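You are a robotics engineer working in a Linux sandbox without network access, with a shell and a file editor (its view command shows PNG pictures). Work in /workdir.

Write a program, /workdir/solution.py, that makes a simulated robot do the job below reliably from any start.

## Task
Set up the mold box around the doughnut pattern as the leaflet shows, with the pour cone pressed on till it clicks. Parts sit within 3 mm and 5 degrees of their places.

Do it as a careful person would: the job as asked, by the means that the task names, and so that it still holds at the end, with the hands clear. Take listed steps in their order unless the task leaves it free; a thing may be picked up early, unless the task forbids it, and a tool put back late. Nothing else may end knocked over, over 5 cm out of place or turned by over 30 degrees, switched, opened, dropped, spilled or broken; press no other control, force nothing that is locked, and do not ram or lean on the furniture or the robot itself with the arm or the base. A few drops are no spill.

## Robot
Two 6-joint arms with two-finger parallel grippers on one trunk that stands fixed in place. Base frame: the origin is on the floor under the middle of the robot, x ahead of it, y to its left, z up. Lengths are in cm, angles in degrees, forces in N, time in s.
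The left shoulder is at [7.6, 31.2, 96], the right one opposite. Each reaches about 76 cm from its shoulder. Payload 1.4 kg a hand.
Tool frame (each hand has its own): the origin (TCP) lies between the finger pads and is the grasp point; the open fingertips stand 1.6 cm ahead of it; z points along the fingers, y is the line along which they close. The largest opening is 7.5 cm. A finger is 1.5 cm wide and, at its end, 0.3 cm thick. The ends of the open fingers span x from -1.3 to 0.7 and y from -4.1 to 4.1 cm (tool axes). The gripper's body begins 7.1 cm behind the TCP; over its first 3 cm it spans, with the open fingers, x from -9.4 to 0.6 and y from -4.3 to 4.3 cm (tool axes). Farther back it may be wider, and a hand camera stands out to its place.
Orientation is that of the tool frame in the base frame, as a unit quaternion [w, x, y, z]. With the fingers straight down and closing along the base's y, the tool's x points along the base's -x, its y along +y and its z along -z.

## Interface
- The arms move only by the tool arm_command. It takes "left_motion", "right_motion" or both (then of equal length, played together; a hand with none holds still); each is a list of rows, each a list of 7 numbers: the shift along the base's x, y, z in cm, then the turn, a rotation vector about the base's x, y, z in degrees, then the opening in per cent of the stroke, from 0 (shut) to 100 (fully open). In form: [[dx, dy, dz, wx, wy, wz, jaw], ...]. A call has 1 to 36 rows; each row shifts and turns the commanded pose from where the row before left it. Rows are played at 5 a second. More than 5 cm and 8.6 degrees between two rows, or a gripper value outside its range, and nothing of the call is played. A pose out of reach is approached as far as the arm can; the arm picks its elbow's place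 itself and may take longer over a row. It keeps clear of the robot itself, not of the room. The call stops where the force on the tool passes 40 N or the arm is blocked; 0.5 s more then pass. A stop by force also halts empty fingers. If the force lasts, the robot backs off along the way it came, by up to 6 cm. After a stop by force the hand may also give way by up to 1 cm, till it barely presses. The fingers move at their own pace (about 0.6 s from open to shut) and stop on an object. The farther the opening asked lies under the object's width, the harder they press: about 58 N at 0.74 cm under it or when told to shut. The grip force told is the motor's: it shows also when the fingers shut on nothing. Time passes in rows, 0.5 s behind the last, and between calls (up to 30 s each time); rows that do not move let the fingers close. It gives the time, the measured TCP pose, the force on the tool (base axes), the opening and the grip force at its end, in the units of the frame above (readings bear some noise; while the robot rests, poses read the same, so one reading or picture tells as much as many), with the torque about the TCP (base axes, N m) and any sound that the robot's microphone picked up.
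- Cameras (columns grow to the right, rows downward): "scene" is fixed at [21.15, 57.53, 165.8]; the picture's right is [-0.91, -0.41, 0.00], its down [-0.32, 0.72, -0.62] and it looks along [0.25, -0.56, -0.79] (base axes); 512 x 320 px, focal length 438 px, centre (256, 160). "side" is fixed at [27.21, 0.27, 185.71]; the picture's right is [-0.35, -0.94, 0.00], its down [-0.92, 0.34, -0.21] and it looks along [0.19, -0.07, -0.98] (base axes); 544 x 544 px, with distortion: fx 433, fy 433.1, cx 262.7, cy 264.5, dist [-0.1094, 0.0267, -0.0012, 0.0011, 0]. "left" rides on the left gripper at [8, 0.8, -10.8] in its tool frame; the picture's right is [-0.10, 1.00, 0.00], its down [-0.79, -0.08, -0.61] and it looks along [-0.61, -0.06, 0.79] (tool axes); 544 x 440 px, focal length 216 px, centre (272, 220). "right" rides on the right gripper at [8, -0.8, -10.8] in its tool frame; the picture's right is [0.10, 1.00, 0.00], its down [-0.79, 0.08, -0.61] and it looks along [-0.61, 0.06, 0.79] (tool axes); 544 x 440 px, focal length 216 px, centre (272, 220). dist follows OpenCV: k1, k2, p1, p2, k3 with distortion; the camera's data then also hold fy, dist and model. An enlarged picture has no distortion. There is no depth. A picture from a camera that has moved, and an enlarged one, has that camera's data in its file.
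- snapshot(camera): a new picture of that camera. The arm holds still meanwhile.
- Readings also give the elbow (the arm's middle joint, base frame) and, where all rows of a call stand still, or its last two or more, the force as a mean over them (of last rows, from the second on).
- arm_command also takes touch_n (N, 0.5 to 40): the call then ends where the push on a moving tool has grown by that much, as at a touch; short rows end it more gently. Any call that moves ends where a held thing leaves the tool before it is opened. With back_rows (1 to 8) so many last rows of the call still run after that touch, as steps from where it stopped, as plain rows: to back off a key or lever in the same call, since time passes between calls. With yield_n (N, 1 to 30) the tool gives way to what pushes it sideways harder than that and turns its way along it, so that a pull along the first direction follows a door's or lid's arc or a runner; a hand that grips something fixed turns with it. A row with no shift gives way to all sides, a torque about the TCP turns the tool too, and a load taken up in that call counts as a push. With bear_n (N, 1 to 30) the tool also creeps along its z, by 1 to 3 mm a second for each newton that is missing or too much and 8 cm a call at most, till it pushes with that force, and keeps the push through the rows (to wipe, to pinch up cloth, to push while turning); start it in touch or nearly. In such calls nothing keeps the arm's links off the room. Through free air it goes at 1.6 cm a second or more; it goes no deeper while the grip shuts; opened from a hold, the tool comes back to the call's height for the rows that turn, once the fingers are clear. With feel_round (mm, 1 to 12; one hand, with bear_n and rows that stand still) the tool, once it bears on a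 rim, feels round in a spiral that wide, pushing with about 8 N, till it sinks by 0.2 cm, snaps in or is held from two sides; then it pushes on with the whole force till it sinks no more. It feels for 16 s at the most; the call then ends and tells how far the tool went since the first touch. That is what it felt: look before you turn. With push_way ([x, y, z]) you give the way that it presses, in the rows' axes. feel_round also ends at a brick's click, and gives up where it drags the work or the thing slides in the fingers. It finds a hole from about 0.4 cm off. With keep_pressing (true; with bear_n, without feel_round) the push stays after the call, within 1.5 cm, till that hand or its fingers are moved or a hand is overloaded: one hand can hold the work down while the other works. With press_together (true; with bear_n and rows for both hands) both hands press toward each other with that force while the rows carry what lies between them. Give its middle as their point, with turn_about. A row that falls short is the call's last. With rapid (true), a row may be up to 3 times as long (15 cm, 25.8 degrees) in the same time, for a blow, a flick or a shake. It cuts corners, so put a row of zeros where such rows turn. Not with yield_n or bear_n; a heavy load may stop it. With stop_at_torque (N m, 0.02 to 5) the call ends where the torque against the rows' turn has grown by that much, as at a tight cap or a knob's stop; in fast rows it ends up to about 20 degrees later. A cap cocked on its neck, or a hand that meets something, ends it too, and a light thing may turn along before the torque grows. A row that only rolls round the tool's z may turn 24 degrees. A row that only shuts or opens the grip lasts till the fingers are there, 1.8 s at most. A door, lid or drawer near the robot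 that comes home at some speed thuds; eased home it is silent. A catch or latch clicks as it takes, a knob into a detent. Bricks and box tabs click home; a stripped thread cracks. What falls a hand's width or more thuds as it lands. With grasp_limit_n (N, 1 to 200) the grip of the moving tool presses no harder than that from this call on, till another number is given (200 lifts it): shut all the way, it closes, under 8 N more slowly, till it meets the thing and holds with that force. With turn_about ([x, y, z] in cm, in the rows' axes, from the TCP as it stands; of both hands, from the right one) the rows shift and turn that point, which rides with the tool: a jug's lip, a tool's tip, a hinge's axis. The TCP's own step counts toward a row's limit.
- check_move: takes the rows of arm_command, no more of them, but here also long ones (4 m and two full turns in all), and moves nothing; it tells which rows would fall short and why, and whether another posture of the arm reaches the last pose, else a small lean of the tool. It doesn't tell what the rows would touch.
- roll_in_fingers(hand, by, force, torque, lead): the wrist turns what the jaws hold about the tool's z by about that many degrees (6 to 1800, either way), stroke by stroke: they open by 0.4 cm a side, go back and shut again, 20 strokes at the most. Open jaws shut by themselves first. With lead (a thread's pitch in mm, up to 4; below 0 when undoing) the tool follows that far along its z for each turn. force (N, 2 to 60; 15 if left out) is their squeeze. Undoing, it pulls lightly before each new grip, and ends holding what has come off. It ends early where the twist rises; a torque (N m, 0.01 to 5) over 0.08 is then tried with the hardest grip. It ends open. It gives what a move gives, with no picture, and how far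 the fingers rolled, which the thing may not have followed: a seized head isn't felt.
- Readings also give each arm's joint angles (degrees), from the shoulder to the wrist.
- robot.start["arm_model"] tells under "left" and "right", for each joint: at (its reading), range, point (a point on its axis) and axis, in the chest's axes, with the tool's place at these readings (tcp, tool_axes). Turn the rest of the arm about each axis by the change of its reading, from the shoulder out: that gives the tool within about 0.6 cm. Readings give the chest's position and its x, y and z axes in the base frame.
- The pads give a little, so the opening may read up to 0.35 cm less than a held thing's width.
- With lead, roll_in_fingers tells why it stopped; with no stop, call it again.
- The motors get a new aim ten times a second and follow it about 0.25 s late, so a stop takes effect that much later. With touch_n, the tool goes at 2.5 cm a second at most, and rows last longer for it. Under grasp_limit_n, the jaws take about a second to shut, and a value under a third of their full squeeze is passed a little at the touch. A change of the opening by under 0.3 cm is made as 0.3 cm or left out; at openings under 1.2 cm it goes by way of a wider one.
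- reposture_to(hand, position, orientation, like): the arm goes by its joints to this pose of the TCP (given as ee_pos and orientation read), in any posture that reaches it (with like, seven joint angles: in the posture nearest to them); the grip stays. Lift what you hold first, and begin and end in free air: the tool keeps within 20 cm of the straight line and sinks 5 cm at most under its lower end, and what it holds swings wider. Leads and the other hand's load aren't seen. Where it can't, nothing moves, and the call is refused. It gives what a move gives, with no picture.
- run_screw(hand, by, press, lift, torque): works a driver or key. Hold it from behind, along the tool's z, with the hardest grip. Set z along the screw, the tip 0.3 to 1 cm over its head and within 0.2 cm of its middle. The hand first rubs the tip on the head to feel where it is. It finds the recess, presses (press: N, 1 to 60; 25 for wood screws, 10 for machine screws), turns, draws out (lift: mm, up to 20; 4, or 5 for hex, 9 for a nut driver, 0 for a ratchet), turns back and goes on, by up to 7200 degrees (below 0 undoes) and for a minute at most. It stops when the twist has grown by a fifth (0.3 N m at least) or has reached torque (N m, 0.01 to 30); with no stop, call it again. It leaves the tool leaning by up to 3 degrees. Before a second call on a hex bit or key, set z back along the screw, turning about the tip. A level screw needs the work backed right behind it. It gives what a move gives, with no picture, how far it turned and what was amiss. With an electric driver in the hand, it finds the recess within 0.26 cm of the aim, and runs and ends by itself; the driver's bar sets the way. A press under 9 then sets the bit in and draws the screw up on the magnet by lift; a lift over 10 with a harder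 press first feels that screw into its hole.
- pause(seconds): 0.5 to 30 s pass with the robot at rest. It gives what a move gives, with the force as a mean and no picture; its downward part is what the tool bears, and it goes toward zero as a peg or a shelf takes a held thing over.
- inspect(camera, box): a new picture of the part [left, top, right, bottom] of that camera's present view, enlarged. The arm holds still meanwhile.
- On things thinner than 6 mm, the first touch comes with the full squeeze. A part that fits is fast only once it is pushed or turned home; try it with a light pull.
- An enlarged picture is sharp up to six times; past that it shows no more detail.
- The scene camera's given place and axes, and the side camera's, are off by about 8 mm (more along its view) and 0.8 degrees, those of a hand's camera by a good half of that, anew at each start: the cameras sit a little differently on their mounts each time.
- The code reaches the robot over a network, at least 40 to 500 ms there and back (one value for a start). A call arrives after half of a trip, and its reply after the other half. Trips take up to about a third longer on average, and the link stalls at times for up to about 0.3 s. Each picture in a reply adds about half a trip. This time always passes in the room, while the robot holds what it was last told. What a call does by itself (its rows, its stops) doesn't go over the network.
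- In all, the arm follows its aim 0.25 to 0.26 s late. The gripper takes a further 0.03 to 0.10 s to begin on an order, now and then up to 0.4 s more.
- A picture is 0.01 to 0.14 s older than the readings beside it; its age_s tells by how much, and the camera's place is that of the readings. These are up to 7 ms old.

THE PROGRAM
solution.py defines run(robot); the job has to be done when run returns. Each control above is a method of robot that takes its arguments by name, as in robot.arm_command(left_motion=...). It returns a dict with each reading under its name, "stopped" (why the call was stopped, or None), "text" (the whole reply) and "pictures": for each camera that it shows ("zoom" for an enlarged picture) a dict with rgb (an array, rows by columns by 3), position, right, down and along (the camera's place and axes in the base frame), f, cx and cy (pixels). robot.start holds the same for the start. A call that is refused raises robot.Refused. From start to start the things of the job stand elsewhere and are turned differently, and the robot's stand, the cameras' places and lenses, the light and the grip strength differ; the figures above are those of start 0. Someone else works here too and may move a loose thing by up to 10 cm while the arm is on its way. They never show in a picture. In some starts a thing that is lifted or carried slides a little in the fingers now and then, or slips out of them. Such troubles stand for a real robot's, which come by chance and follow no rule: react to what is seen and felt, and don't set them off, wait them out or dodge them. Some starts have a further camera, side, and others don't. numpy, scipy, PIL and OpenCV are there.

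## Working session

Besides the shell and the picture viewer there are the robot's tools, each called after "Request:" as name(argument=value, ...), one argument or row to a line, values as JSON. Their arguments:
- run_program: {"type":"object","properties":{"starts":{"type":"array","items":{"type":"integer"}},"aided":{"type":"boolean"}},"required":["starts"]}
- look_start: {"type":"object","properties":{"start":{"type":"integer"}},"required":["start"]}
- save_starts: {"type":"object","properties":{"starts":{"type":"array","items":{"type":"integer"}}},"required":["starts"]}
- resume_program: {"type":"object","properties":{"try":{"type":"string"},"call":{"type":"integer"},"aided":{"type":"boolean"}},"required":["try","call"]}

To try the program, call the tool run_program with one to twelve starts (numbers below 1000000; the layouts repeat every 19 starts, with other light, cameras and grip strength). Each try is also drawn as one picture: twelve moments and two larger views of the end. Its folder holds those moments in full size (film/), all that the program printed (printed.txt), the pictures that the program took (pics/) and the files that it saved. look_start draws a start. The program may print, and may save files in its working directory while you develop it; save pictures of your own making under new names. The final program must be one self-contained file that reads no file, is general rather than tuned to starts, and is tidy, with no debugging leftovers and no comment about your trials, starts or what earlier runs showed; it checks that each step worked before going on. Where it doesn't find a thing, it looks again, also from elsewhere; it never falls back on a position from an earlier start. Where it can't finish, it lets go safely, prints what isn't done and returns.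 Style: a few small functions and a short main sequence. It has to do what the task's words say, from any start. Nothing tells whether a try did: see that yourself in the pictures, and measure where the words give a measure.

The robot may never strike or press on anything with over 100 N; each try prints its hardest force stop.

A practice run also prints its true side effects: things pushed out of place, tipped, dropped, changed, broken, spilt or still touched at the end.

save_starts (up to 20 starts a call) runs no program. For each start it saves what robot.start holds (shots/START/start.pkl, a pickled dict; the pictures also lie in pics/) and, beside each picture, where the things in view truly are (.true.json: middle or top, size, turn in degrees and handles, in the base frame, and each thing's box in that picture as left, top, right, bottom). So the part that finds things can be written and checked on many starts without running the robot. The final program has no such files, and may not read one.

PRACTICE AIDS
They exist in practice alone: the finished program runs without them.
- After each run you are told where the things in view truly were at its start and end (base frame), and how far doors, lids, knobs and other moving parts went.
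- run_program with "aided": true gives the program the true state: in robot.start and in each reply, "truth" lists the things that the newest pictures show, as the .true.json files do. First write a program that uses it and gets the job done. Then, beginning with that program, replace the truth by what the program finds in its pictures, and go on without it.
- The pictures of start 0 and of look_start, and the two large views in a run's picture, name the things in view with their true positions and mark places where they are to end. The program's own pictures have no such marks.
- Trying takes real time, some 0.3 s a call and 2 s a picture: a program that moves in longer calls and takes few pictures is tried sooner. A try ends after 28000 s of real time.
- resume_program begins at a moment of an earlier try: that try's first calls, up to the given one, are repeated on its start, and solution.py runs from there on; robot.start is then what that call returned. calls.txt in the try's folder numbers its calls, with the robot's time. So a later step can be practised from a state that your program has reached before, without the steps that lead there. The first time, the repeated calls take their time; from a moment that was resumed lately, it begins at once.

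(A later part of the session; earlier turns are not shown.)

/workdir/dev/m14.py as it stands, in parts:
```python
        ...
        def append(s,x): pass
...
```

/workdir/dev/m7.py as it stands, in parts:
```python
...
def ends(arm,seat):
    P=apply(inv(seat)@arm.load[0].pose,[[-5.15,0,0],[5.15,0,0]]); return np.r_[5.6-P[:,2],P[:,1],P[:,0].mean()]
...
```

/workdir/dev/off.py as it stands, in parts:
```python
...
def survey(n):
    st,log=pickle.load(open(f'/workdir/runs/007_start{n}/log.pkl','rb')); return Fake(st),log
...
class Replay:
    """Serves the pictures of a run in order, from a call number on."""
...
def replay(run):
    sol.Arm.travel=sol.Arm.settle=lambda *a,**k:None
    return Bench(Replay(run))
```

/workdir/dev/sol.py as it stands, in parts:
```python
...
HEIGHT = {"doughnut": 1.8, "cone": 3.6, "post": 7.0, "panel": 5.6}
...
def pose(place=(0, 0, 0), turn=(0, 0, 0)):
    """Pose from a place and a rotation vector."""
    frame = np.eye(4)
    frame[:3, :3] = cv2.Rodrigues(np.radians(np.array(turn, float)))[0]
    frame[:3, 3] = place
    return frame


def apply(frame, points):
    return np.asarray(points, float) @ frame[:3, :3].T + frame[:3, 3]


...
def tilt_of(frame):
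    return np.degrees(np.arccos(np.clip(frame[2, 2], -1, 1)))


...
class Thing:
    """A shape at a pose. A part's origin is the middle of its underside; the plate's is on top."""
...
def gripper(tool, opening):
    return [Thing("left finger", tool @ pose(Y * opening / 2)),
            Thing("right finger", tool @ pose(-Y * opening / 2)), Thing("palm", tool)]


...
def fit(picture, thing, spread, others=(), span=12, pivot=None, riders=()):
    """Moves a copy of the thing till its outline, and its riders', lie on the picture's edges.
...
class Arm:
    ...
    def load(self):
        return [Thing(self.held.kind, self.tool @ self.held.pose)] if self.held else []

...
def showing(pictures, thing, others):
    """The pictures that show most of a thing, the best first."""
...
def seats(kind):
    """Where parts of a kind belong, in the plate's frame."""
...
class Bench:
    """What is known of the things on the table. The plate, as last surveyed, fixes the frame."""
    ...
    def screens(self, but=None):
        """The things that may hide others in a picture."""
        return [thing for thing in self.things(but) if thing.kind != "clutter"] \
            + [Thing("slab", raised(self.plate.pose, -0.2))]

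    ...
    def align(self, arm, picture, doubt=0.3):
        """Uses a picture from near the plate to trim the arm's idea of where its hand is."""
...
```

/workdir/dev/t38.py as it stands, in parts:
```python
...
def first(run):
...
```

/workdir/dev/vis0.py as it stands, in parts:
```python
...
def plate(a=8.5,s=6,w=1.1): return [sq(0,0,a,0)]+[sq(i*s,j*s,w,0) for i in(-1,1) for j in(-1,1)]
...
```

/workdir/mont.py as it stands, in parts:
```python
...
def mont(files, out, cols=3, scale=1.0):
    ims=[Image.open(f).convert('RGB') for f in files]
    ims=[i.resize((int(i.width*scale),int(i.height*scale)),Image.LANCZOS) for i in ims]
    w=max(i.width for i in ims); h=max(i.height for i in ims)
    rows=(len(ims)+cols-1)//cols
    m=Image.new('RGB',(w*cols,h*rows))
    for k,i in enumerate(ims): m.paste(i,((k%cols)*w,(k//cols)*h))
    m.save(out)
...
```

View /workdir/pics/ends.png

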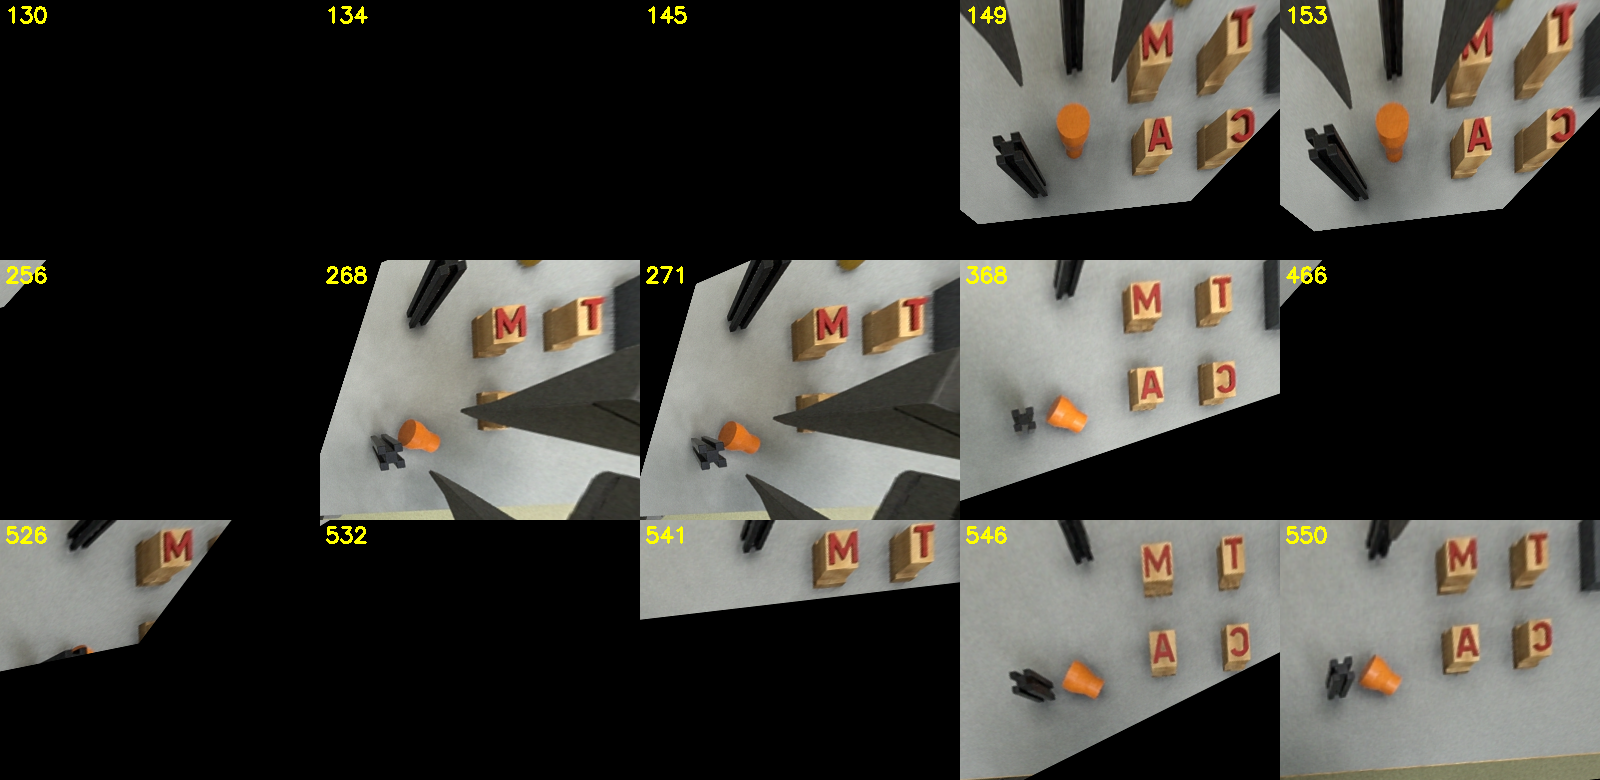

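Request:
run_program(
  starts=[141,142,143,144,145,146,147,148,149,150,151,152],
)

```text
start 141: the program ran to its end; ended at 1388 s after 529 calls; force stops 0; side effects: none; picture: runs/071_start141/film.png
truly, at the start (base frame, cm): doughnut pattern middle [41.8, -28.7, 74.9], turned -129.0 degrees; corner post middle [52.7, 21.4, 77.5], turned -146.0 degrees; corner post middle [38.7, -14.9, 77.5], turned 0.0 degrees; corner post middle [61.1, -10.7, 77.5], turned 55.0 degrees; corner post middle [61.0, -22.4, 77.5], turned -153.0 degrees; mold panel middle [45.0, 29.5, 77.3], turned -22.0 degrees; mold panel middle [43.6, 26.1, 77.3], turned -22.0 degrees; mold panel middle [42.3, 22.8, 77.3], turned -22.0 degrees; mold panel middle [41.0, 19.4, 77.3], turned -22.0 degrees; pour cone middle [35.9, -8.5, 75.8], turned -140.0 degrees; display sign middle [49.8, 61.2, 83.5], turned 180.0 degrees; slotted block middle [43.0, 24.5, 74.8], turned -112.0 degrees; sign rest middle [49.8, 61.5, 75.0], turned -90.0 degrees; letter a block middle [41.8, -36.0, 75.6], turned -90.0 degrees; tube lid middle [40.8, 71.0, 74.7], turned 180.0 degrees; letter m block middle [50.3, -36.0, 75.6], turned -90.0 degrees
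truly, at the end (base frame, cm): doughnut pattern middle [52.9, 5.4, 77.1], turned -102.0 degrees; corner post middle [58.8, 11.5, 78.3], turned 180.0 degrees; corner post middle [46.8, 11.5, 78.3], turned 90.0 degrees; corner post middle [58.8, -0.5, 78.3], turned 0.0 degrees; corner post middle [46.8, -0.5, 78.3], turned 179.0 degrees; mold panel middle [52.8, 11.5, 79.0], turned -1.0 degrees; mold panel middle [46.9, 5.5, 79.0], turned -90.0 degrees; mold panel middle [52.8, -0.5, 79.0], turned 0.0 degrees; mold panel middle [58.8, 5.6, 79.0], turned -90.0 degrees; pour cone middle [52.8, 5.5, 79.8], turned -114.0 degrees; letter c block middle [41.8, -43.5, 75.6], turned -90.0 degrees; letter a block middle [41.8, -36.0, 75.6], turned -90.0 degrees; letter t block middle [50.3, -43.5, 75.6], turned -90.0 degrees; letter m block middle [50.3, -36.0, 75.6], turned -90.0 degrees; slotted block middle [43.0, 24.5, 74.8], turned -112.0 degrees; display sign middle [49.8, 61.2, 83.5], turned 180.0 degrees
The mold box is set up.

start 142: the program ran to its end; ended at 1593 s after 617 calls; force stops 0; side effects: none; picture: runs/071_start142/film.png
truly, at the start (base frame, cm): doughnut pattern middle [52.0, -8.7, 74.9], turned 81.0 degrees; corner post middle [47.0, -22.5, 77.5], turned -113.0 degrees; corner post middle [40.0, -13.2, 77.5], turned -112.0 degrees; corner post middle [48.7, -15.6, 77.5], turned 23.0 degrees; corner post middle [68.2, -15.6, 77.5], turned 116.0 degrees; mold panel middle [40.9, 30.9, 77.3], turned 3.0 degrees; mold panel middle [41.1, 27.3, 77.3], turned 3.0 degrees; mold panel middle [41.3, 23.7, 77.3], turned 3.0 degrees; mold panel middle [41.5, 20.1, 77.3], turned 3.0 degrees; pour cone middle [32.2, -0.8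, 75.8], turned -113.0 degrees; slotted block middle [41.2, 25.5, 74.8], turned -87.0 degrees; letter c block middle [36.8, -43.5, 75.6], turned -90.0 degrees; letter a block middle [36.8, -36.0, 75.6], turned -90.0 degrees; mold base middle [47.8, 5.5, 76.5], turned -90.0 degrees; letter t block middle [45.3, -43.5, 75.6], turned -90.0 degrees; letter m block middle [45.3, -36.0, 75.6], turned -90.0 degrees
truly, at the end (base frame, cm): 
Setback: the post slipped out of the fingers.
The mold box is set up.

start 143: the program ran to its end; ended at 1493 s after 523 calls; force stops 0; side effects: none; picture: runs/071_start143/film.png
truly, at the start (base frame, cm): doughnut pattern middle [42.1, -27.4, 74.9], turned -147.0 degrees; corner post middle [42.8, -16.0, 77.5], turned -100.0 degrees; corner post middle [55.2, -25.2, 77.5], turned 14.0 degrees; corner post middle [56.0, -14.7, 77.5], turned 107.0 degrees; corner post middle [74.8, -15.6, 77.5], turned -144.0 degrees; mold panel middle [46.8, 33.4, 77.3], turned -11.0 degrees; mold panel middle [46.1, 29.9, 77.3], turned -11.0 degrees; mold panel middle [45.3, 26.4, 77.3], turned -11.0 degrees; mold panel middle [44.6, 22.8, 77.3], turned -11.0 degrees; pour cone middle [49.7, -14.3, 75.8], turned -19.0 degrees; letter c block middle [41.8, -43.5, 75.6], turned -90.0 degrees; letter a block middle [41.8, -36.0, 75.6], turned -90.0 degrees; letter t block middle [50.3, -43.5, 75.6], turned -90.0 degrees; letter m block middle [50.3, -36.0, 75.6], turned -90.0 degrees; mold base middle [52.8, 5.5, 76.5], turned -90.0 degrees; slotted block middle [45.7, 28.1, 74.8], turned -101.0 degrees
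truly, at the end (base frame, cm): doughnut pattern middle [52.8, 5.4, 77.1], turned -103.0 degrees; corner post middle [58.8, 11.5, 78.3], turned -90.0 degrees; corner post middle [58.8, -0.5, 78.3], turned 0.0 degrees; corner post middle [46.8, 11.5, 78.3], turned -180.0 degrees; corner post middle [46.8, -0.5, 78.3], turned -180.0 degrees; mold panel middle [46.9, 5.4, 79.0], turned -90.0 degrees; mold panel middle [52.9, -0.5, 79.0], turned 0.0 degrees; mold panel middle [52.9, 11.5, 79.0], turned 0.0 degrees; mold panel middle [58.8, 5.6, 79.0], turned -90.0 degrees; pour cone middle [52.8, 5.5, 79.8], turned 10.0 degrees; letter a block middle [41.8, -36.0, 75.6], turned -90.0 degrees; letter c block middle [41.8, -43.5, 75.6], turned -90.0 degrees; letter m block middle [50.3, -36.0, 75.6], turned -90.0 degrees; letter t block middle [50.3, -43.5, 75.6], turned -90.0 degrees; display sign middle [49.8, 61.2, 83.5], turned 180.0 degrees; slotted block middle [45.7, 28.1, 74.8], turned -101.0 degrees
The mold box is set up.

start 144: the program ran to its end; ended at 1735 s after 610 calls; force stops 0; side effects: none; picture: runs/071_start144/film.png
truly, at the start (base frame, cm): doughnut pattern middle [34.0, -11.4, 74.9], turned 110.0 degrees; corner post middle [65.9, -22.1, 77.5], turned -158.0 degrees; corner post middle [48.3, -15.6, 77.5], turned -116.0 degrees; corner post middle [60.8, 18.0, 77.5], turned 109.0 degrees; corner post middle [47.4, -20.6, 77.5], turned -127.0 degrees; mold panel middle [40.7, 38.9, 77.3], turned -25.0 degrees; mold panel middle [39.2, 35.6, 77.3], turned -25.0 degrees; mold panel middle [37.6, 32.4, 77.3], turned -25.0 degrees; mold panel middle [36.1, 29.1, 77.3], turned -25.0 degrees; pour cone middle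 [31.1, 13.4, 75.8], turned 151.0 degrees; letter c block middle [36.8, -38.5, 75.6], turned -90.0 degrees; letter a block middle [36.8, -31.0, 75.6], turned -90.0 degrees; letter t block middle [45.3, -38.5, 75.6], turned -90.0 degrees; letter m block middle [45.3, -31.0, 75.6], turned -90.0 degrees; mold base middle [47.8, 10.5, 76.5], turned -90.0 degrees; slotted block middle [38.4, 34.0, 74.8], turned -115.0 degrees
truly, at the end (base frame, cm): doughnut pattern middle [47.9, 10.5, 77.1], turned 138.0 degrees; corner post middle [41.8, 4.5, 78.3], turned 180.0 degrees; corner post middle [41.8, 16.5, 78.3], turned -90.0 degrees; corner post middle [53.8, 16.5, 78.3], turned 90.0 degrees; corner post middle [53.8, 4.5, 78.3], turned 180.0 degrees; mold panel middle [41.9, 10.6, 79.0], turned -90.0 degrees; mold panel middle [47.9, 4.5, 79.0], turned 0.0 degrees; mold panel middle [47.9, 16.5, 79.0], turned -1.0 degrees; mold panel middle [53.8, 10.6, 79.0], turned -90.0 degrees; pour cone middle [47.8, 10.5, 79.8], turned 130.0 degrees; letter c block middle [36.8, -38.5, 75.6], turned -90.0 degrees; letter a block middle [36.8, -31.0, 75.6], turned -90.0 degrees; slotted block middle [38.5, 34.2, 74.8], turned -116.0 degrees; letter t block middle [45.3, -38.5, 75.6], turned -90.0 degrees; letter m block middle [45.3, -31.0, 75.6], turned -90.0 degrees; printing bed middle [45.8, -60.0, 75.9], turned -90.0 degrees
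Setback: the cone is not where it was.
The mold box is set up.

start 145: the program ran to its end; ended at 1297 s after 479 calls; force stops 0; side effects: none; picture: runs/071_start145/film.png
truly, at the start (base frame, cm): doughnut pattern middle [57.8, -14.4, 74.9], turned 176.0 degrees; corner post middle [41.5, -18.9, 77.5], turned -42.0 degrees; corner post middle [47.7, -17.8, 77.5], turned -126.0 degrees; corner post middle [54.2, -24.2, 77.5], turned -134.0 degrees; corner post middle [33.5, -18.8, 77.5], turned 49.0 degrees; mold panel middle [57.3, 23.7, 77.3], turned -27.0 degrees; mold panel middle [55.7, 20.5, 77.3], turned -27.0 degrees; mold panel middle [54.0, 17.3, 77.3], turned -27.0 degrees; mold panel middle [52.4, 14.0, 77.3], turned -27.0 degrees; pour cone middle [31.0, -6.0, 75.8], turned -99.0 degrees; letter c block middle [36.8, -48.5, 75.6], turned -90.0 degrees; letter a block middle [36.8, -41.0, 75.6], turned -90.0 degrees; display sign middle [44.8, 56.2, 83.5], turned 180.0 degrees; letter t block middle [45.3, -48.5, 75.6], turned -90.0 degrees; letter m block middle [45.3, -41.0, 75.6], turned -90.0 degrees; sign rest middle [44.8, 56.5, 75.0], turned -90.0 degrees
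truly, at the end (base frame, cm): doughnut pattern middle [47.8, 0.4, 77.1], turned -167.0 degrees; corner post middle [53.8, 6.5, 78.3], turned 0.0 degrees; corner post middle [41.8, -5.5, 78.3], turned -90.0 degrees; corner post middle [53.8, -5.5, 78.3], turned 179.0 degrees; corner post middle [41.8, 6.5, 78.3], turned 90.0 degrees; mold panel middle [41.9, 0.5, 79.0], turned -90.0 degrees; mold panel middle [47.7, 6.5, 79.0], turned 0.0 degrees; mold panel middle [47.7, -5.5, 79.0], turned 0.0 degrees; mold panel middle [53.7, 0.6, 79.0], turned -90.0 degrees; pour cone middle [47.8, 0.5, 79.8], turned -68.0 degrees; letter a block middle [36.8, -41.0, 75.6], turned -90.0 degrees; letter c block middle [36.8, -48.5, 75.6], turned -90.0 degrees; display sign middle [44.8, 56.2, 83.5], turned 180.0 degrees; letter m block middle [45.3, -41.0, 75.6], turned -90.0 degrees; letter t block middle [45.3, -48.5, 75.6], turned -90.0 degrees; sign rest middle [44.8, 56.5, 75.0], turned -90.0 degrees
The mold box is set up.

start 146: the program ran to its end; ended at 1730 s after 614 calls; force stops 0; side effects: none; picture: runs/071_start146/film.png
truly, at the start (base frame, cm): doughnut pattern middle [40.9, -23.2, 74.9], turned 51.0 degrees; corner post middle [62.0, -11.6, 77.5], turned -48.0 degrees; corner post middle [55.6, -20.9, 77.5], turned 44.0 degrees; corner post middle [56.2, -25.3, 77.5], turned -24.0 degrees; corner post middle [57.3, -12.3, 77.5], turned 96.0 degrees; mold panel middle [38.3, 31.2, 77.3], turned 16.0 degrees; mold panel middle [39.3, 27.7, 77.3], turned 16.0 degrees; mold panel middle [40.2, 24.3, 77.3], turned 16.0 degrees; mold panel middle [41.2, 20.8, 77.3], turned 16.0 degrees; pour cone middle [48.8, -7.8, 75.8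], turned 178.0 degrees; slotted block middle [39.7, 26.0, 74.8], turned -74.0 degrees; mold base middle [52.8, 5.5, 76.5], turned -90.0 degrees; letter a block middle [41.8, -36.0, 75.6], turned -90.0 degrees; letter m block middle [50.3, -36.0, 75.6], turned -90.0 degrees; letter c block middle [41.8, -43.5, 75.6], turned -90.0 degrees; letter t block middle [50.3, -43.5, 75.6], turned -90.0 degrees
truly, at the end (base frame, cm): doughnut pattern middle [52.9, 5.6, 77.1], turned 69.0 degrees; corner post middle [46.8, -0.5, 78.3], turned -91.0 degrees; corner post middle [58.8, 11.5, 78.3], turned 0.0 degrees; corner post middle [58.8, -0.5, 78.3], turned -90.0 degrees; corner post middle [46.8, 11.5, 78.3], turned 90.0 degrees; mold panel middle [46.9, 5.4, 79.0], turned -90.0 degrees; mold panel middle [52.9, 11.4, 79.0], turned 0.0 degrees; mold panel middle [58.8, 5.4, 79.0], turned -90.0 degrees; mold panel middle [52.9, -0.6, 79.0], turned 0.0 degrees; pour cone middle [52.8, 5.5, 79.8], turned -166.0 degrees; letter a block middle [41.8, -36.0, 75.6], turned -90.0 degrees; letter c block middle [41.8, -43.5, 75.6], turned -90.0 degrees; display sign middle [49.8, 61.2, 83.5], turned 180.0 degrees; slotted block middle [39.7, 26.1, 74.8], turned -74.0 degrees; letter m block middle [50.3, -36.0, 75.6], turned -90.0 degrees; letter t block middle [50.3, -43.5, 75.6], turned -90.0 degrees
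Setback: the doughnut slipped out of the fingers.
The mold box is set up.

start 147: the program ran to its end; ended at 1650 s after 618 calls; force stops 0; side effects: none; picture: runs/071_start147/film.png
truly, at the start (base frame, cm): doughnut pattern middle [37.0, 2.7, 74.9], turned 134.0 degrees; corner post middle [41.1, -31.6, 77.5], turned -153.0 degrees; corner post middle [57.7, -8.8, 77.5], turned -18.0 degrees; corner post middle [49.1, -9.8, 77.5], turned -89.0 degrees; corner post middle [50.8, -23.8, 77.5], turned -128.0 degrees; mold panel middle [45.2, 29.6, 77.3], turned -6.0 degrees; mold panel middle [44.9, 26.1, 77.3], turned -6.0 degrees; mold panel middle [44.5, 22.5, 77.3], turned -6.0 degrees; mold panel middle [44.2, 18.9, 77.3], turned -6.0 degrees; pour cone middle [56.3, -26.6, 75.8], turned -72.0 degrees; letter a block middle [41.8, -36.0, 75.6], turned -90.0 degrees; display sign middle [49.8, 61.2, 83.5], turned 180.0 degrees; letter m block middle [50.3, -36.0, 75.6], turned -90.0 degrees; mold base middle [52.8, 5.5, 76.5], turned -90.0 degrees; tube lid middle [40.8, 71.0, 74.7], turned 180.0 degrees; sign rest middle [49.8, 61.5, 75.0], turned -90.0 degrees
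truly, at the end (base frame, cm): doughnut pattern middle [52.7, 5.4, 77.1], turned 144.0 degrees; corner post middle [46.8, -0.5, 78.3], turned 180.0 degrees; corner post middle [58.8, 11.5, 78.3], turned 0.0 degrees; corner post middle [46.8, 11.5, 78.3], turned -90.0 degrees; corner post middle [58.8, -0.5, 78.3], turned -90.0 degrees; mold panel middle [52.9, -0.5, 79.0], turned 0.0 degrees; mold panel middle [58.8, 5.6, 79.0], turned -90.0 degrees; mold panel middle [46.8, 5.4, 79.0], turned -90.0 degrees; mold panel middle [52.8, 11.5, 79.0], turned 0.0 degrees; pour cone middle [52.8, 5.5, 79.8], turned -2.0 degrees; letter c block middle [41.8, -43.5, 75.6], turned -90.0 degrees; letter a block middle [41.8, -36.0, 75.6], turned -90.0 degrees; letter t block middle [50.3, -43.5, 75.6], turned -90.0 degrees; letter m block middle [50.3, -36.0, 75.6], turned -90.0 degrees; slotted block middle [44.7, 24.3, 74.8], turned -96.0 degrees; display sign middle [49.8, 61.2, 83.5], turned 180.0 degrees
Setback: the panel was not seen in its seat.
The mold box is set up.

start 148: the program ran to its end; ended at 1532 s after 567 calls; force stops 0; side effects: none; picture: runs/071_start148/film.png
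truly, at the start (base frame, cm): doughnut pattern middle [55.5, -23.9, 74.9], turned 28.0 degrees; corner post middle [67.5, 9.5, 77.5], turned 147.0 degrees; corner post middle [48.3, -11.1, 77.5], turned 7.0 degrees; corner post middle [34.7, -10.6, 77.5], turned 40.0 degrees; corner post middle [47.8, -4.2, 77.5], turned 97.0 degrees; mold panel middle [55.2, 38.3, 77.3], turned -36.0 degrees; mold panel middle [53.1, 35.4, 77.3], turned -36.0 degrees; mold panel middle [51.0, 32.5, 77.3], turned -36.0 degrees; mold panel middle [48.9, 29.6, 77.3], turned -36.0 degrees; pour cone middle [68.8, -12.4, 75.8], turned -64.0 degrees; letter c block middle [41.8, -38.5, 75.6], turned -90.0 degrees; letter a block middle [41.8, -31.0, 75.6], turned -90.0 degrees; letter t block middle [50.3, -38.5, 75.6], turned -90.0 degrees; letter m block middle [50.3, -31.0, 75.6], turned -90.0 degrees; display sign middle [49.8, 66.2, 83.5], turned 180.0 degrees; printing bed middle [50.8, -60.0, 75.9], turned -90.0 degrees
truly, at the end (base frame, cm): doughnut pattern middle [52.9, 10.6, 77.1], turned 69.0 degrees; corner post middle [46.8, 16.5, 78.3], turned 180.0 degrees; corner post middle [58.8, 4.5, 78.3], turned 90.0 degrees; corner post middle [58.8, 16.4, 78.3], turned 90.0 degrees; corner post middle [46.8, 4.5, 78.3], turned 90.0 degrees; mold panel middle [58.8, 10.5, 79.0], turned -90.0 degrees; mold panel middle [46.8, 10.6, 79.0], turned -90.0 degrees; mold panel middle [52.9, 16.5, 79.0], turned -1.0 degrees; mold panel middle [52.9, 4.4, 79.0], turned 0.0 degrees; pour cone middle [52.8, 10.5, 79.8], turned -40.0 degrees; letter c block middle [41.8, -38.5, 75.6], turned -90.0 degrees; letter a block middle [41.8, -31.0, 75.6], turned -90.0 degrees; letter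 t block middle [50.3, -38.5, 75.6], turned -90.0 degrees; slotted block middle [52.0, 33.9, 74.8], turned -126.0 degrees; letter m block middle [50.3, -31.0, 75.6], turned -90.0 degrees; display sign middle [49.8, 66.2, 83.5], turned 180.0 degrees
Setback: the panel was not seen in its seat.
The mold box is set up.

start 149: the program ran to its end; ended at 1494 s after 523 calls; force stops 0; side effects: none; picture: runs/071_start149/film.png
truly, at the start (base frame, cm): doughnut pattern middle [37.1, 16.8, 74.9], turned 125.0 degrees; corner post middle [54.3, -29.4, 77.5], turned 135.0 degrees; corner post middle [55.1, -19.3, 77.5], turned -149.0 degrees; corner post middle [40.0, -13.2, 77.5], turned -172.0 degrees; corner post middle [42.3, -27.7, 77.5], turned -50.0 degrees; mold panel middle [55.8, 25.9, 77.3], turned 11.0 degrees; mold panel middle [56.5, 22.3, 77.3], turned 11.0 degrees; mold panel middle [57.2, 18.8, 77.3], turned 11.0 degrees; mold panel middle [57.9, 15.3, 77.3], turned 11.0 degrees; pour cone middle [40.2, -22.6, 75.8], turned -91.0 degrees; display sign middle [44.8, 56.2, 83.5], turned 180.0 degrees; mold base middle [47.8, 0.5, 76.5], turned -90.0 degrees; tube lid middle [35.8, 66.0, 74.7], turned 180.0 degrees; sign rest middle [44.8, 56.5, 75.0], turned -90.0 degrees; tube lid middle [44.6, 66.0, 74.7], turned 180.0 degrees; ballast weight middle [35.8, 75.0, 75.4], turned 180.0 degrees
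truly, at the end (base frame, cm): doughnut pattern middle [47.6, 0.4, 77.1], turned 115.0 degrees; corner post middle [53.8, -5.5, 78.3], turned 180.0 degrees; corner post middle [41.8, -5.5, 78.3], turned -180.0 degrees; corner post middle [41.8, 6.5, 78.3], turned 180.0 degrees; corner post middle [53.8, 6.4, 78.3], turned 0.0 degrees; mold panel middle [53.8, 0.4, 79.0], turned -90.0 degrees; mold panel middle [47.8, 6.5, 79.0], turned 0.0 degrees; mold panel middle [41.8, 0.5, 79.0], turned -90.0 degrees; mold panel middle [47.9, -5.5, 79.0], turned 0.0 degrees; pour cone middle [47.8, 0.5, 79.8], turned 18.0 degrees; display sign middle [44.8, 56.2, 83.5], turned 180.0 degrees; letter a block middle [36.8, -41.0, 75.6], turned -90.0 degrees; letter c block middle [36.8, -48.5, 75.6], turned -90.0 degrees; letter m block middle [45.3, -41.0, 75.6], turned -90.0 degrees; letter t block middle [45.3, -48.5, 75.6], turned -90.0 degrees; sign rest middle [44.8, 56.5, 75.0], turned -90.0 degrees
The mold box is set up.

start 150: the program ran to its end; ended at 1495 s after 521 calls; force stops 0; side effects: none; picture: runs/071_start150/film.png
truly, at the start (base frame, cm): doughnut pattern middle [50.2, -15.2, 74.9], turned -172.0 degrees; corner post middle [66.6, 2.5, 77.5], turned 157.0 degrees; corner post middle [63.1, 17.6, 77.5], turned 38.0 degrees; corner post middle [43.2, -15.4, 77.5], turned -112.0 degrees; corner post middle [40.1, -21.3, 77.5], turned 128.0 degrees; mold panel middle [49.2, 30.5, 77.3], turned 29.0 degrees; mold panel middle [50.9, 27.4, 77.3], turned 29.0 degrees; mold panel middle [52.6, 24.2, 77.3], turned 29.0 degrees; mold panel middle [54.4, 21.1, 77.3], turned 29.0 degrees; pour cone middle [58.2, -15.4, 75.8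], turned -82.0 degrees; letter c block middle [41.8, -43.5, 75.6], turned -90.0 degrees; letter a block middle [41.8, -36.0, 75.6], turned -90.0 degrees; letter t block middle [50.3, -43.5, 75.6], turned -90.0 degrees; display sign middle [49.8, 61.2, 83.5], turned 180.0 degrees; letter m block middle [50.3, -36.0, 75.6], turned -90.0 degrees; tube lid middle [40.8, 71.0, 74.7], turned 180.0 degrees
truly, at the end (base frame, cm): doughnut pattern middle [52.8, 5.5, 77.1], turned -142.0 degrees; corner post middle [46.8, -0.5, 78.3], turned 90.0 degrees; corner post middle [46.8, 11.5, 78.3], turned 90.0 degrees; corner post middle [58.8, 11.5, 78.3], turned -90.0 degrees; corner post middle [58.8, -0.5, 78.3], turned 180.0 degrees; mold panel middle [52.9, -0.6, 79.0], turned 0.0 degrees; mold panel middle [46.8, 5.5, 79.0], turned -90.0 degrees; mold panel middle [58.8, 5.5, 79.0], turned 90.0 degrees; mold panel middle [52.8, 11.5, 79.0], turned -1.0 degrees; pour cone middle [52.8, 5.5, 79.8], turned -65.0 degrees; letter c block middle [41.8, -43.5, 75.6], turned -90.0 degrees; letter a block middle [41.8, -36.0, 75.6], turned -90.0 degrees; letter t block middle [50.3, -43.5, 75.6], turned -90.0 degrees; letter m block middle [50.3, -36.0, 75.6], turned -90.0 degrees; display sign middle [49.8, 61.2, 83.5], turned 180.0 degrees; slotted block middle [51.8, 25.7, 74.8], turned -61.0 degrees
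The mold box is set up.

start 151: the program ran to its end; ended at 2624 s after 954 calls; force stops 1, the hardest at 40 N; side effects: none; picture: runs/071_start151/film.png
truly, at the start (base frame, cm): doughnut pattern middle [52.0, -24.3, 74.9], turned -37.0 degrees; corner post middle [40.4, -13.7, 77.5], turned -158.0 degrees; corner post middle [42.2, -36.2, 77.5], turned 147.0 degrees; corner post middle [64.0, 4.5, 77.5], turned -20.0 degrees; corner post middle [65.2, -37.3, 77.5], turned -82.0 degrees; mold panel middle [54.1, 16.9, 77.3], turned 6.0 degrees; mold panel middle [54.5, 13.3, 77.3], turned 6.0 degrees; mold panel middle [54.9, 9.7, 77.3], turned 6.0 degrees; mold panel middle [55.3, 6.1, 77.3], turned 6.0 degrees; pour cone middle [51.9, -37.8, 75.8], turned -100.0 degrees; display sign middle [54.8, 46.2, 83.5], turned 180.0 degrees; tube lid middle [45.8, 56.0, 74.7], turned 180.0 degrees; letter a block middle [46.8, -51.0, 75.6], turned -90.0 degrees; sign rest middle [54.8, 46.5, 75.0], turned -90.0 degrees; letter c block middle [46.8, -58.5, 75.6], turned -90.0 degrees; tube lid middle [54.6, 56.0, 74.7], turned 180.0 degrees
truly, at the end (base frame, cm): doughnut pattern middle [57.9, -9.6, 77.1], turned -20.0 degrees; corner post middle [63.8, -3.6, 78.3], turned 180.0 degrees; corner post middle [51.8, -15.5, 78.3], turned 180.0 degrees; corner post middle [51.8, -3.5, 78.3], turned 90.0 degrees; corner post middle [63.8, -15.5, 78.3], turned -90.0 degrees; mold panel middle [57.9, -3.5, 79.0], turned 0.0 degrees; mold panel middle [63.8, -9.5, 79.0], turned 90.0 degrees; mold panel middle [57.9, -15.5, 79.0], turned 0.0 degrees; mold panel middle [51.8, -9.4, 79.0], turned 90.0 degrees; pour cone middle [57.8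, -9.5, 79.8], turned -67.0 degrees; display sign middle [54.8, 46.2, 83.5], turned 180.0 degrees; tube lid middle [45.8, 56.0, 74.7], turned 180.0 degrees; letter a block middle [46.8, -51.0, 75.6], turned -90.0 degrees; sign rest middle [54.8, 46.5, 75.0], turned -90.0 degrees; ballast weight middle [45.8, 65.0, 75.4], turned 180.0 degrees; letter c block middle [46.8, -58.5, 75.6], turned -90.0 degrees
Setback: the fingers did not get to the post.
Setback: the fingers did not get to the post.
Setback: the grasp missed the post.
Setback: the panel was not seen in its seat.
The mold box is set up.

start 152: the program ran to its end; ended at 1942 s after 725 calls; force stops 0; side effects: none; picture: runs/071_start152/film.png
truly, at the start (base frame, cm): doughnut pattern middle [42.8, -25.4, 74.9], turned 26.0 degrees; corner post middle [49.6, 17.4, 77.5], turned -23.0 degrees; corner post middle [66.3, 2.7, 77.5], turned -17.0 degrees; corner post middle [55.7, -13.7, 77.5], turned 31.0 degrees; corner post middle [45.2, -13.8, 77.5], turned -169.0 degrees; mold panel middle [59.6, 33.8, 77.3], turned -23.0 degrees; mold panel middle [58.2, 30.5, 77.3], turned -23.0 degrees; mold panel middle [56.8, 27.2, 77.3], turned -23.0 degrees; mold panel middle [55.4, 23.9, 77.3], turned -23.0 degrees; pour cone middle [46.2, -7.9, 75.8], turned 124.0 degrees; letter c block middle [41.8, -43.5, 75.6], turned -90.0 degrees; letter a block middle [41.8, -36.0, 75.6], turned -90.0 degrees; display sign middle [49.8, 61.2, 83.5], turned 180.0 degrees; letter t block middle [50.3, -43.5, 75.6], turned -90.0 degrees; letter m block middle [50.3, -36.0, 75.6], turned -90.0 degrees; tube lid middle [40.8, 71.0, 74.7], turned 180.0 degrees
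truly, at the end (base frame, cm): doughnut pattern middle [52.9, 5.5, 77.1], turned 59.0 degrees; corner post middle [58.8, 11.4, 78.3], turned 0.0 degrees; corner post middle [46.8, 11.5, 78.3], turned 0.0 degrees; corner post middle [58.8, -0.5, 78.3], turned 0.0 degrees; corner post middle [46.8, -0.5, 78.3], turned -180.0 degrees; mold panel middle [46.9, 5.4, 79.0], turned -90.0 degrees; mold panel middle [52.9, 11.5, 79.0], turned -1.0 degrees; mold panel middle [52.9, -0.5, 79.0], turned 0.0 degrees; mold panel middle [58.8, 5.4, 79.0], turned -90.0 degrees; pour cone middle [52.8, 5.5, 79.8], turned 156.0 degrees; letter c block middle [41.8, -43.5, 75.6], turned -90.0 degrees; letter a block middle [41.8, -36.0, 75.6], turned -90.0 degrees; display sign middle [49.8, 61.2, 83.5], turned 180.0 degrees; letter t block middle [50.3, -43.5, 75.6], turned -90.0 degrees; letter m block middle [50.3, -36.0, 75.6], turned -90.0 degrees; sign rest middle [49.8, 61.5, 75.0], turned -90.0 degrees
Setback: the doughnut is not where it was.
Setback: the panel was not seen in its seat.
The mold box is set up.
```

View /workdir/runs/071_start142/film.png

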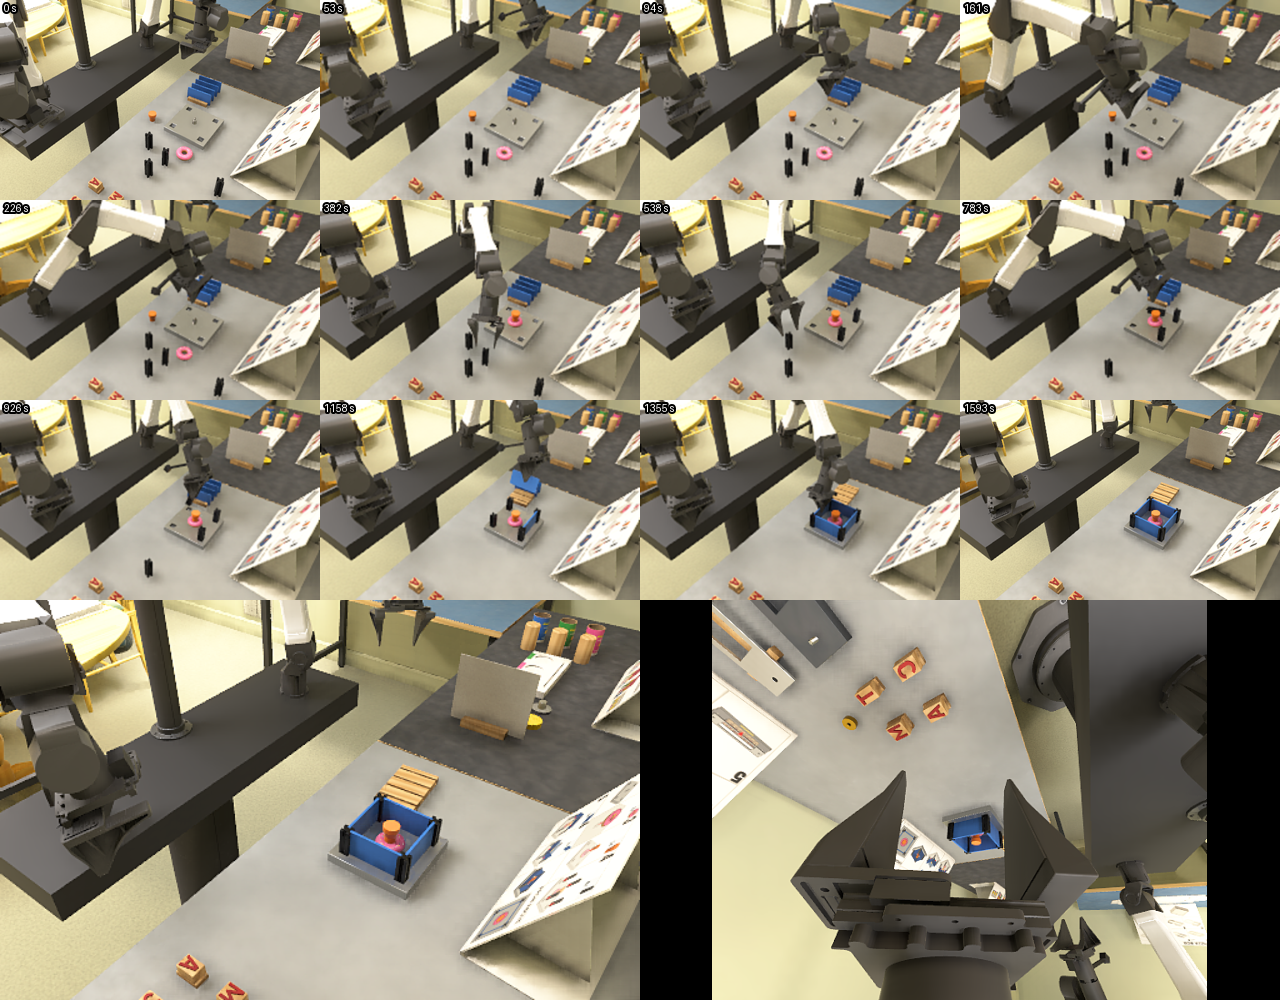

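View /workdir/runs/071_start151/film.png

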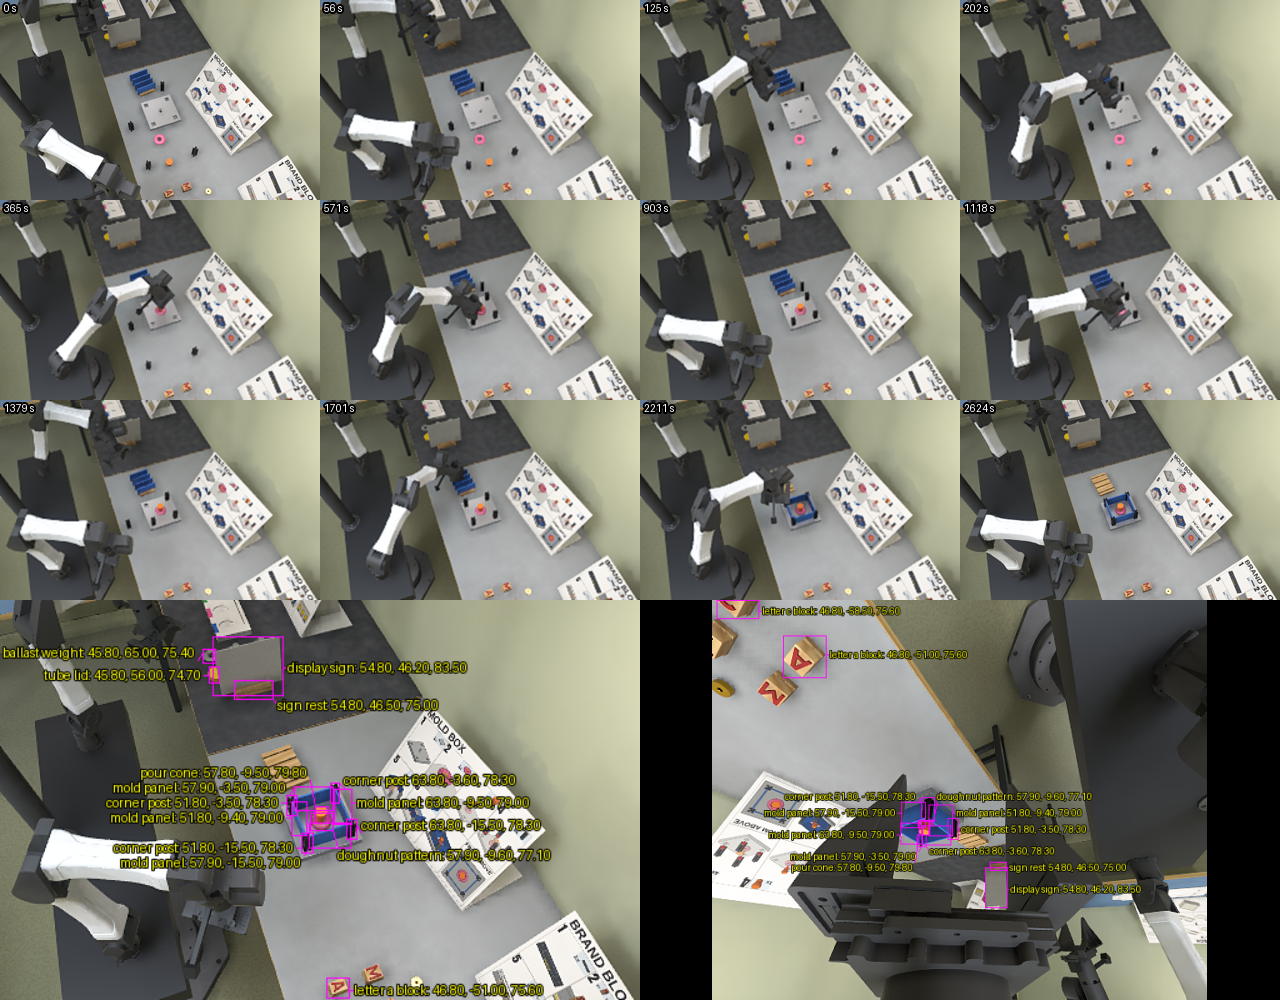

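```bash
cd /workdir; python3 - <<'E'
import glob,os,json,cv2,numpy as np
P={0:(52.8,5.5),8:(52.8,5.5),9:(47.8,5.5),10:(52.8,5.5),11:(47.8,10.5),12:(47.8,.5),13:(52.8,5.5),14:(52.8,5.5),15:(52.8,10.5),16:(47.8,.5),17:(52.8,5.5),18:(57.8,-9.5)}
tiles=[]
for s in range(141,153):
    fs=sorted(glob.glob(f'runs/071_start{s}/pics/*.png'),key=lambda f:int(os.path.basename(f).split('_')[0]))
    fs=[f for f in fs if f.endswith(('left.png','right.png'))][-8:]
    best=None
    for f in fs:
        d=json.load(open(f[:-4]+'.json'))
        v=np.array([*P[s%19],78.5])-d['position']; x,y,z=(v@d[k] for k in('right','down','along'))
        u,w=272+216*x/z,220+216*y/z
        score=-v[2]/np.linalg.norm(v)-(w>250)-(w<70)
        if z>0 and (best is None or score>best[0]): best=(score,f,u,w,z)
    _,f,u,w,z=best; r=int(216*13/z); im=cv2.copyMakeBorder(cv2.imread(f),300,300,300,300,0)
    t=cv2.resize(im[int(w)+300-r:int(w)+300+r,int(u)+300-r:int(u)+300+r],(340,340),interpolation=cv2.INTER_CUBIC)
    cv2.putText(t,str(s),(5,25),0,.9,(0,255,255),2); tiles.append(t)
cv2.imwrite('pics/ends.png',np.vstack([np.hstack(tiles[i:i+4]) for i in(0,4,8)]))
E
```

```text
(no output)
```

View /workdir/pics/ends.png

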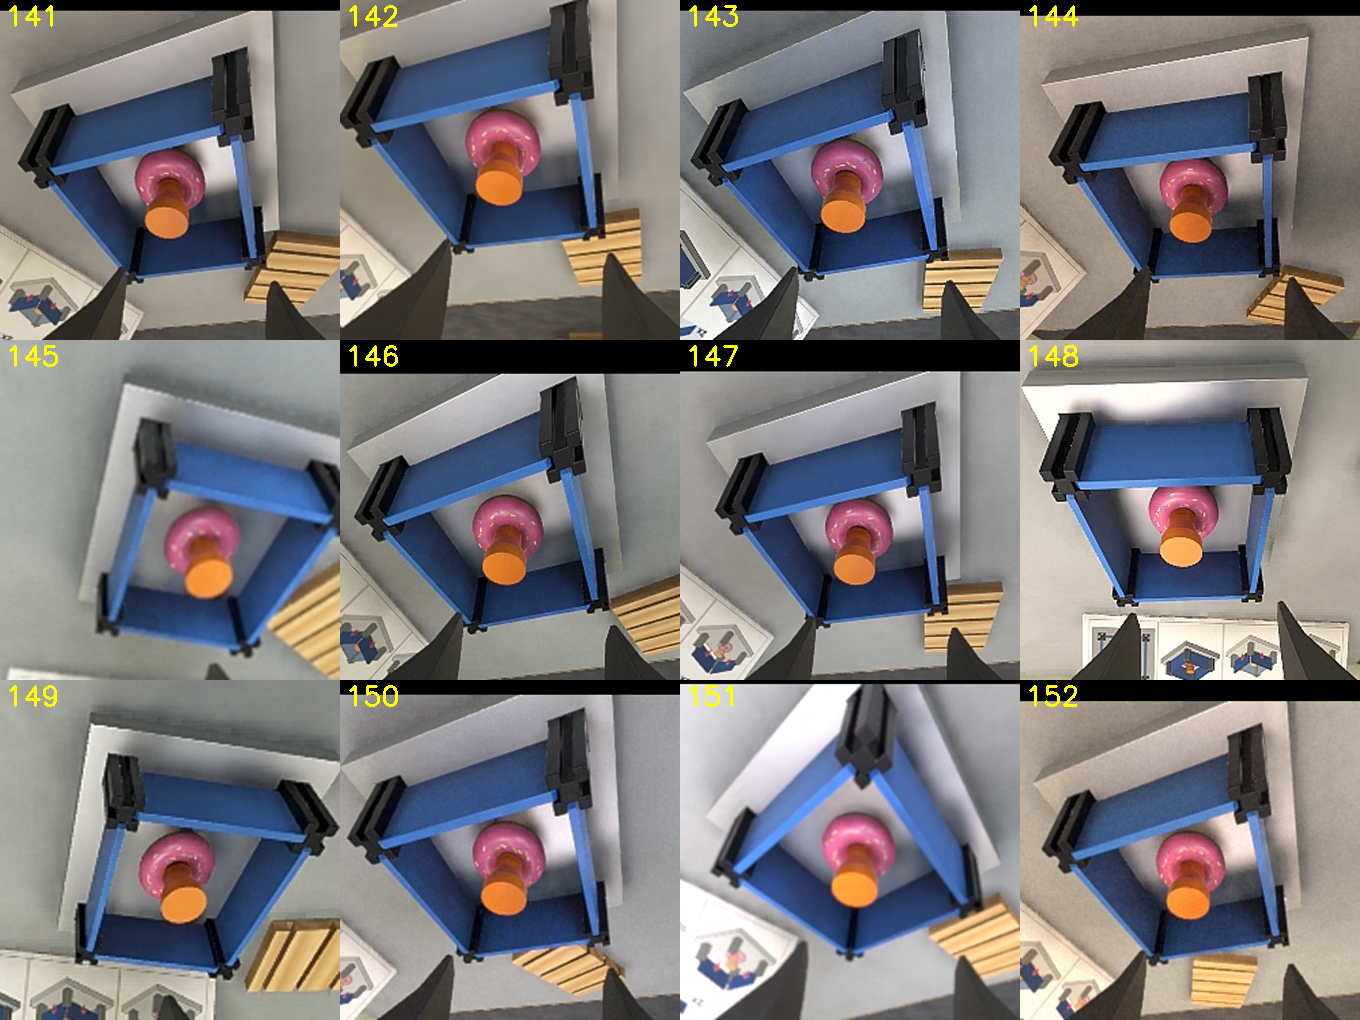

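```bash
cd /workdir/dev; cat > t62.py <<'E'
from off import *
run='071_start142'
fs=sorted(glob.glob(f'/workdir/runs/{run}/pics/*.json'),key=lambda f:int(os.path.basename(f).split('_')[0]))
fs=[f for f in fs if f.endswith(('left.json','right.json'))][-16:]
b=replay(run); b.survey()
b.loose=[]; b.mounted=[Thing(k,b.plate.pose@s) for k in HEIGHT for s in seats(k)]
PICS=[]; sol.Bench.find_parts=lambda b,p,k:PICS.__setitem__(slice(None),p)
R=b.arms[0].robot; first=[int(os.path.basename(f).split('_')[0]) for f in fs if f.endswith('left.json')]
R.files=Replay(run,first[0]).files; b.survey()
for part in b.mounted:
    D=[]
    for p in showing(PICS,part,b.screens(part))[:5]:
        b.align(b.arms[0],p,0.3); hand=gripper(p.camera@inv(b.arms[0].mount),7.5)
        f=fit(p,part,[.4]*3+[4,4,4],b.screens(part)+hand,8,pose(part.middle))
        if f.support>.6: D.append(np.r_[f.middle-part.middle,tilt_of(f.pose),f.support])
    print(part.kind,apply(inv(b.plate.pose),part.middle).round(1),len(D),np.median(D,0).round(2) if D else '')
E
OMP_NUM_THREADS=1 python3 t62.py
cd /workdir; python3 - <<'E'
import glob,os,sys
sys.path.insert(0,'/workdir'); from mont import mont
calls=[l.split() for l in open('runs/071_start151/calls.txt')]
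fs=[f for f in sorted(glob.glob('runs/071_start151/pics/*.png'),key=lambda f:int(os.path.basename(f).split('_')[0])) if not os.path.basename(f).startswith('000')]
pc=[c for c in calls if c[-1] in('snapshot','inspect')]
Z=[(float(c[1]),f) for c,f in zip(pc,fs) if f.endswith('zoom.png') and 620<float(c[1])<1650]
print([(round(t),os.path.basename(f)) for t,f in Z])
mont([f for t,f in Z][:18],'/workdir/pics/a.png',6,.45)
E
```

```text
doughnut [0.  0.  0.9] 5 [0.1  0.08 0.04 0.86 0.97]
cone [0.  0.  3.6] 5 [ 0.02 -0.    0.06  0.77  0.95]
post [6.  6.  2.1] 4 [0.04 0.01 0.01 0.26 0.92]
post [ 6.  -6.   2.1] 5 [ 0.05 -0.01  0.02  0.38  0.94]
post [-6.   6.   2.1] 5 [ 0.03 -0.02  0.03  0.5   0.84]
post [-6.  -6.   2.1] 5 [0.03 0.05 0.03 0.42 0.9 ]
panel [-0.   6.   2.8] 5 [0.06 0.   0.04 0.82 0.96]
panel [-6.   0.   2.8] 5 [-0.04 -0.    0.07  0.39  0.94]
panel [-0.  -6.   2.8] 5 [ 0.04 -0.06  0.09  0.77  1.  ]
panel [ 6.  -0.   2.8] 5 [-0.01  0.06  0.04  0.68  0.93]
[(916, '394_zoom.png'), (927, '399_zoom.png'), (1232, '501_zoom.png'), (1242, '507_zoom.png'), (1276, '521_zoom.png'), (1317, '536_zoom.png'), (1321, '539_zoom.png'), (1591, '632_zoom.png'), (1599, '636_zoom.png'), (1627, '650_zoom.png')]
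```

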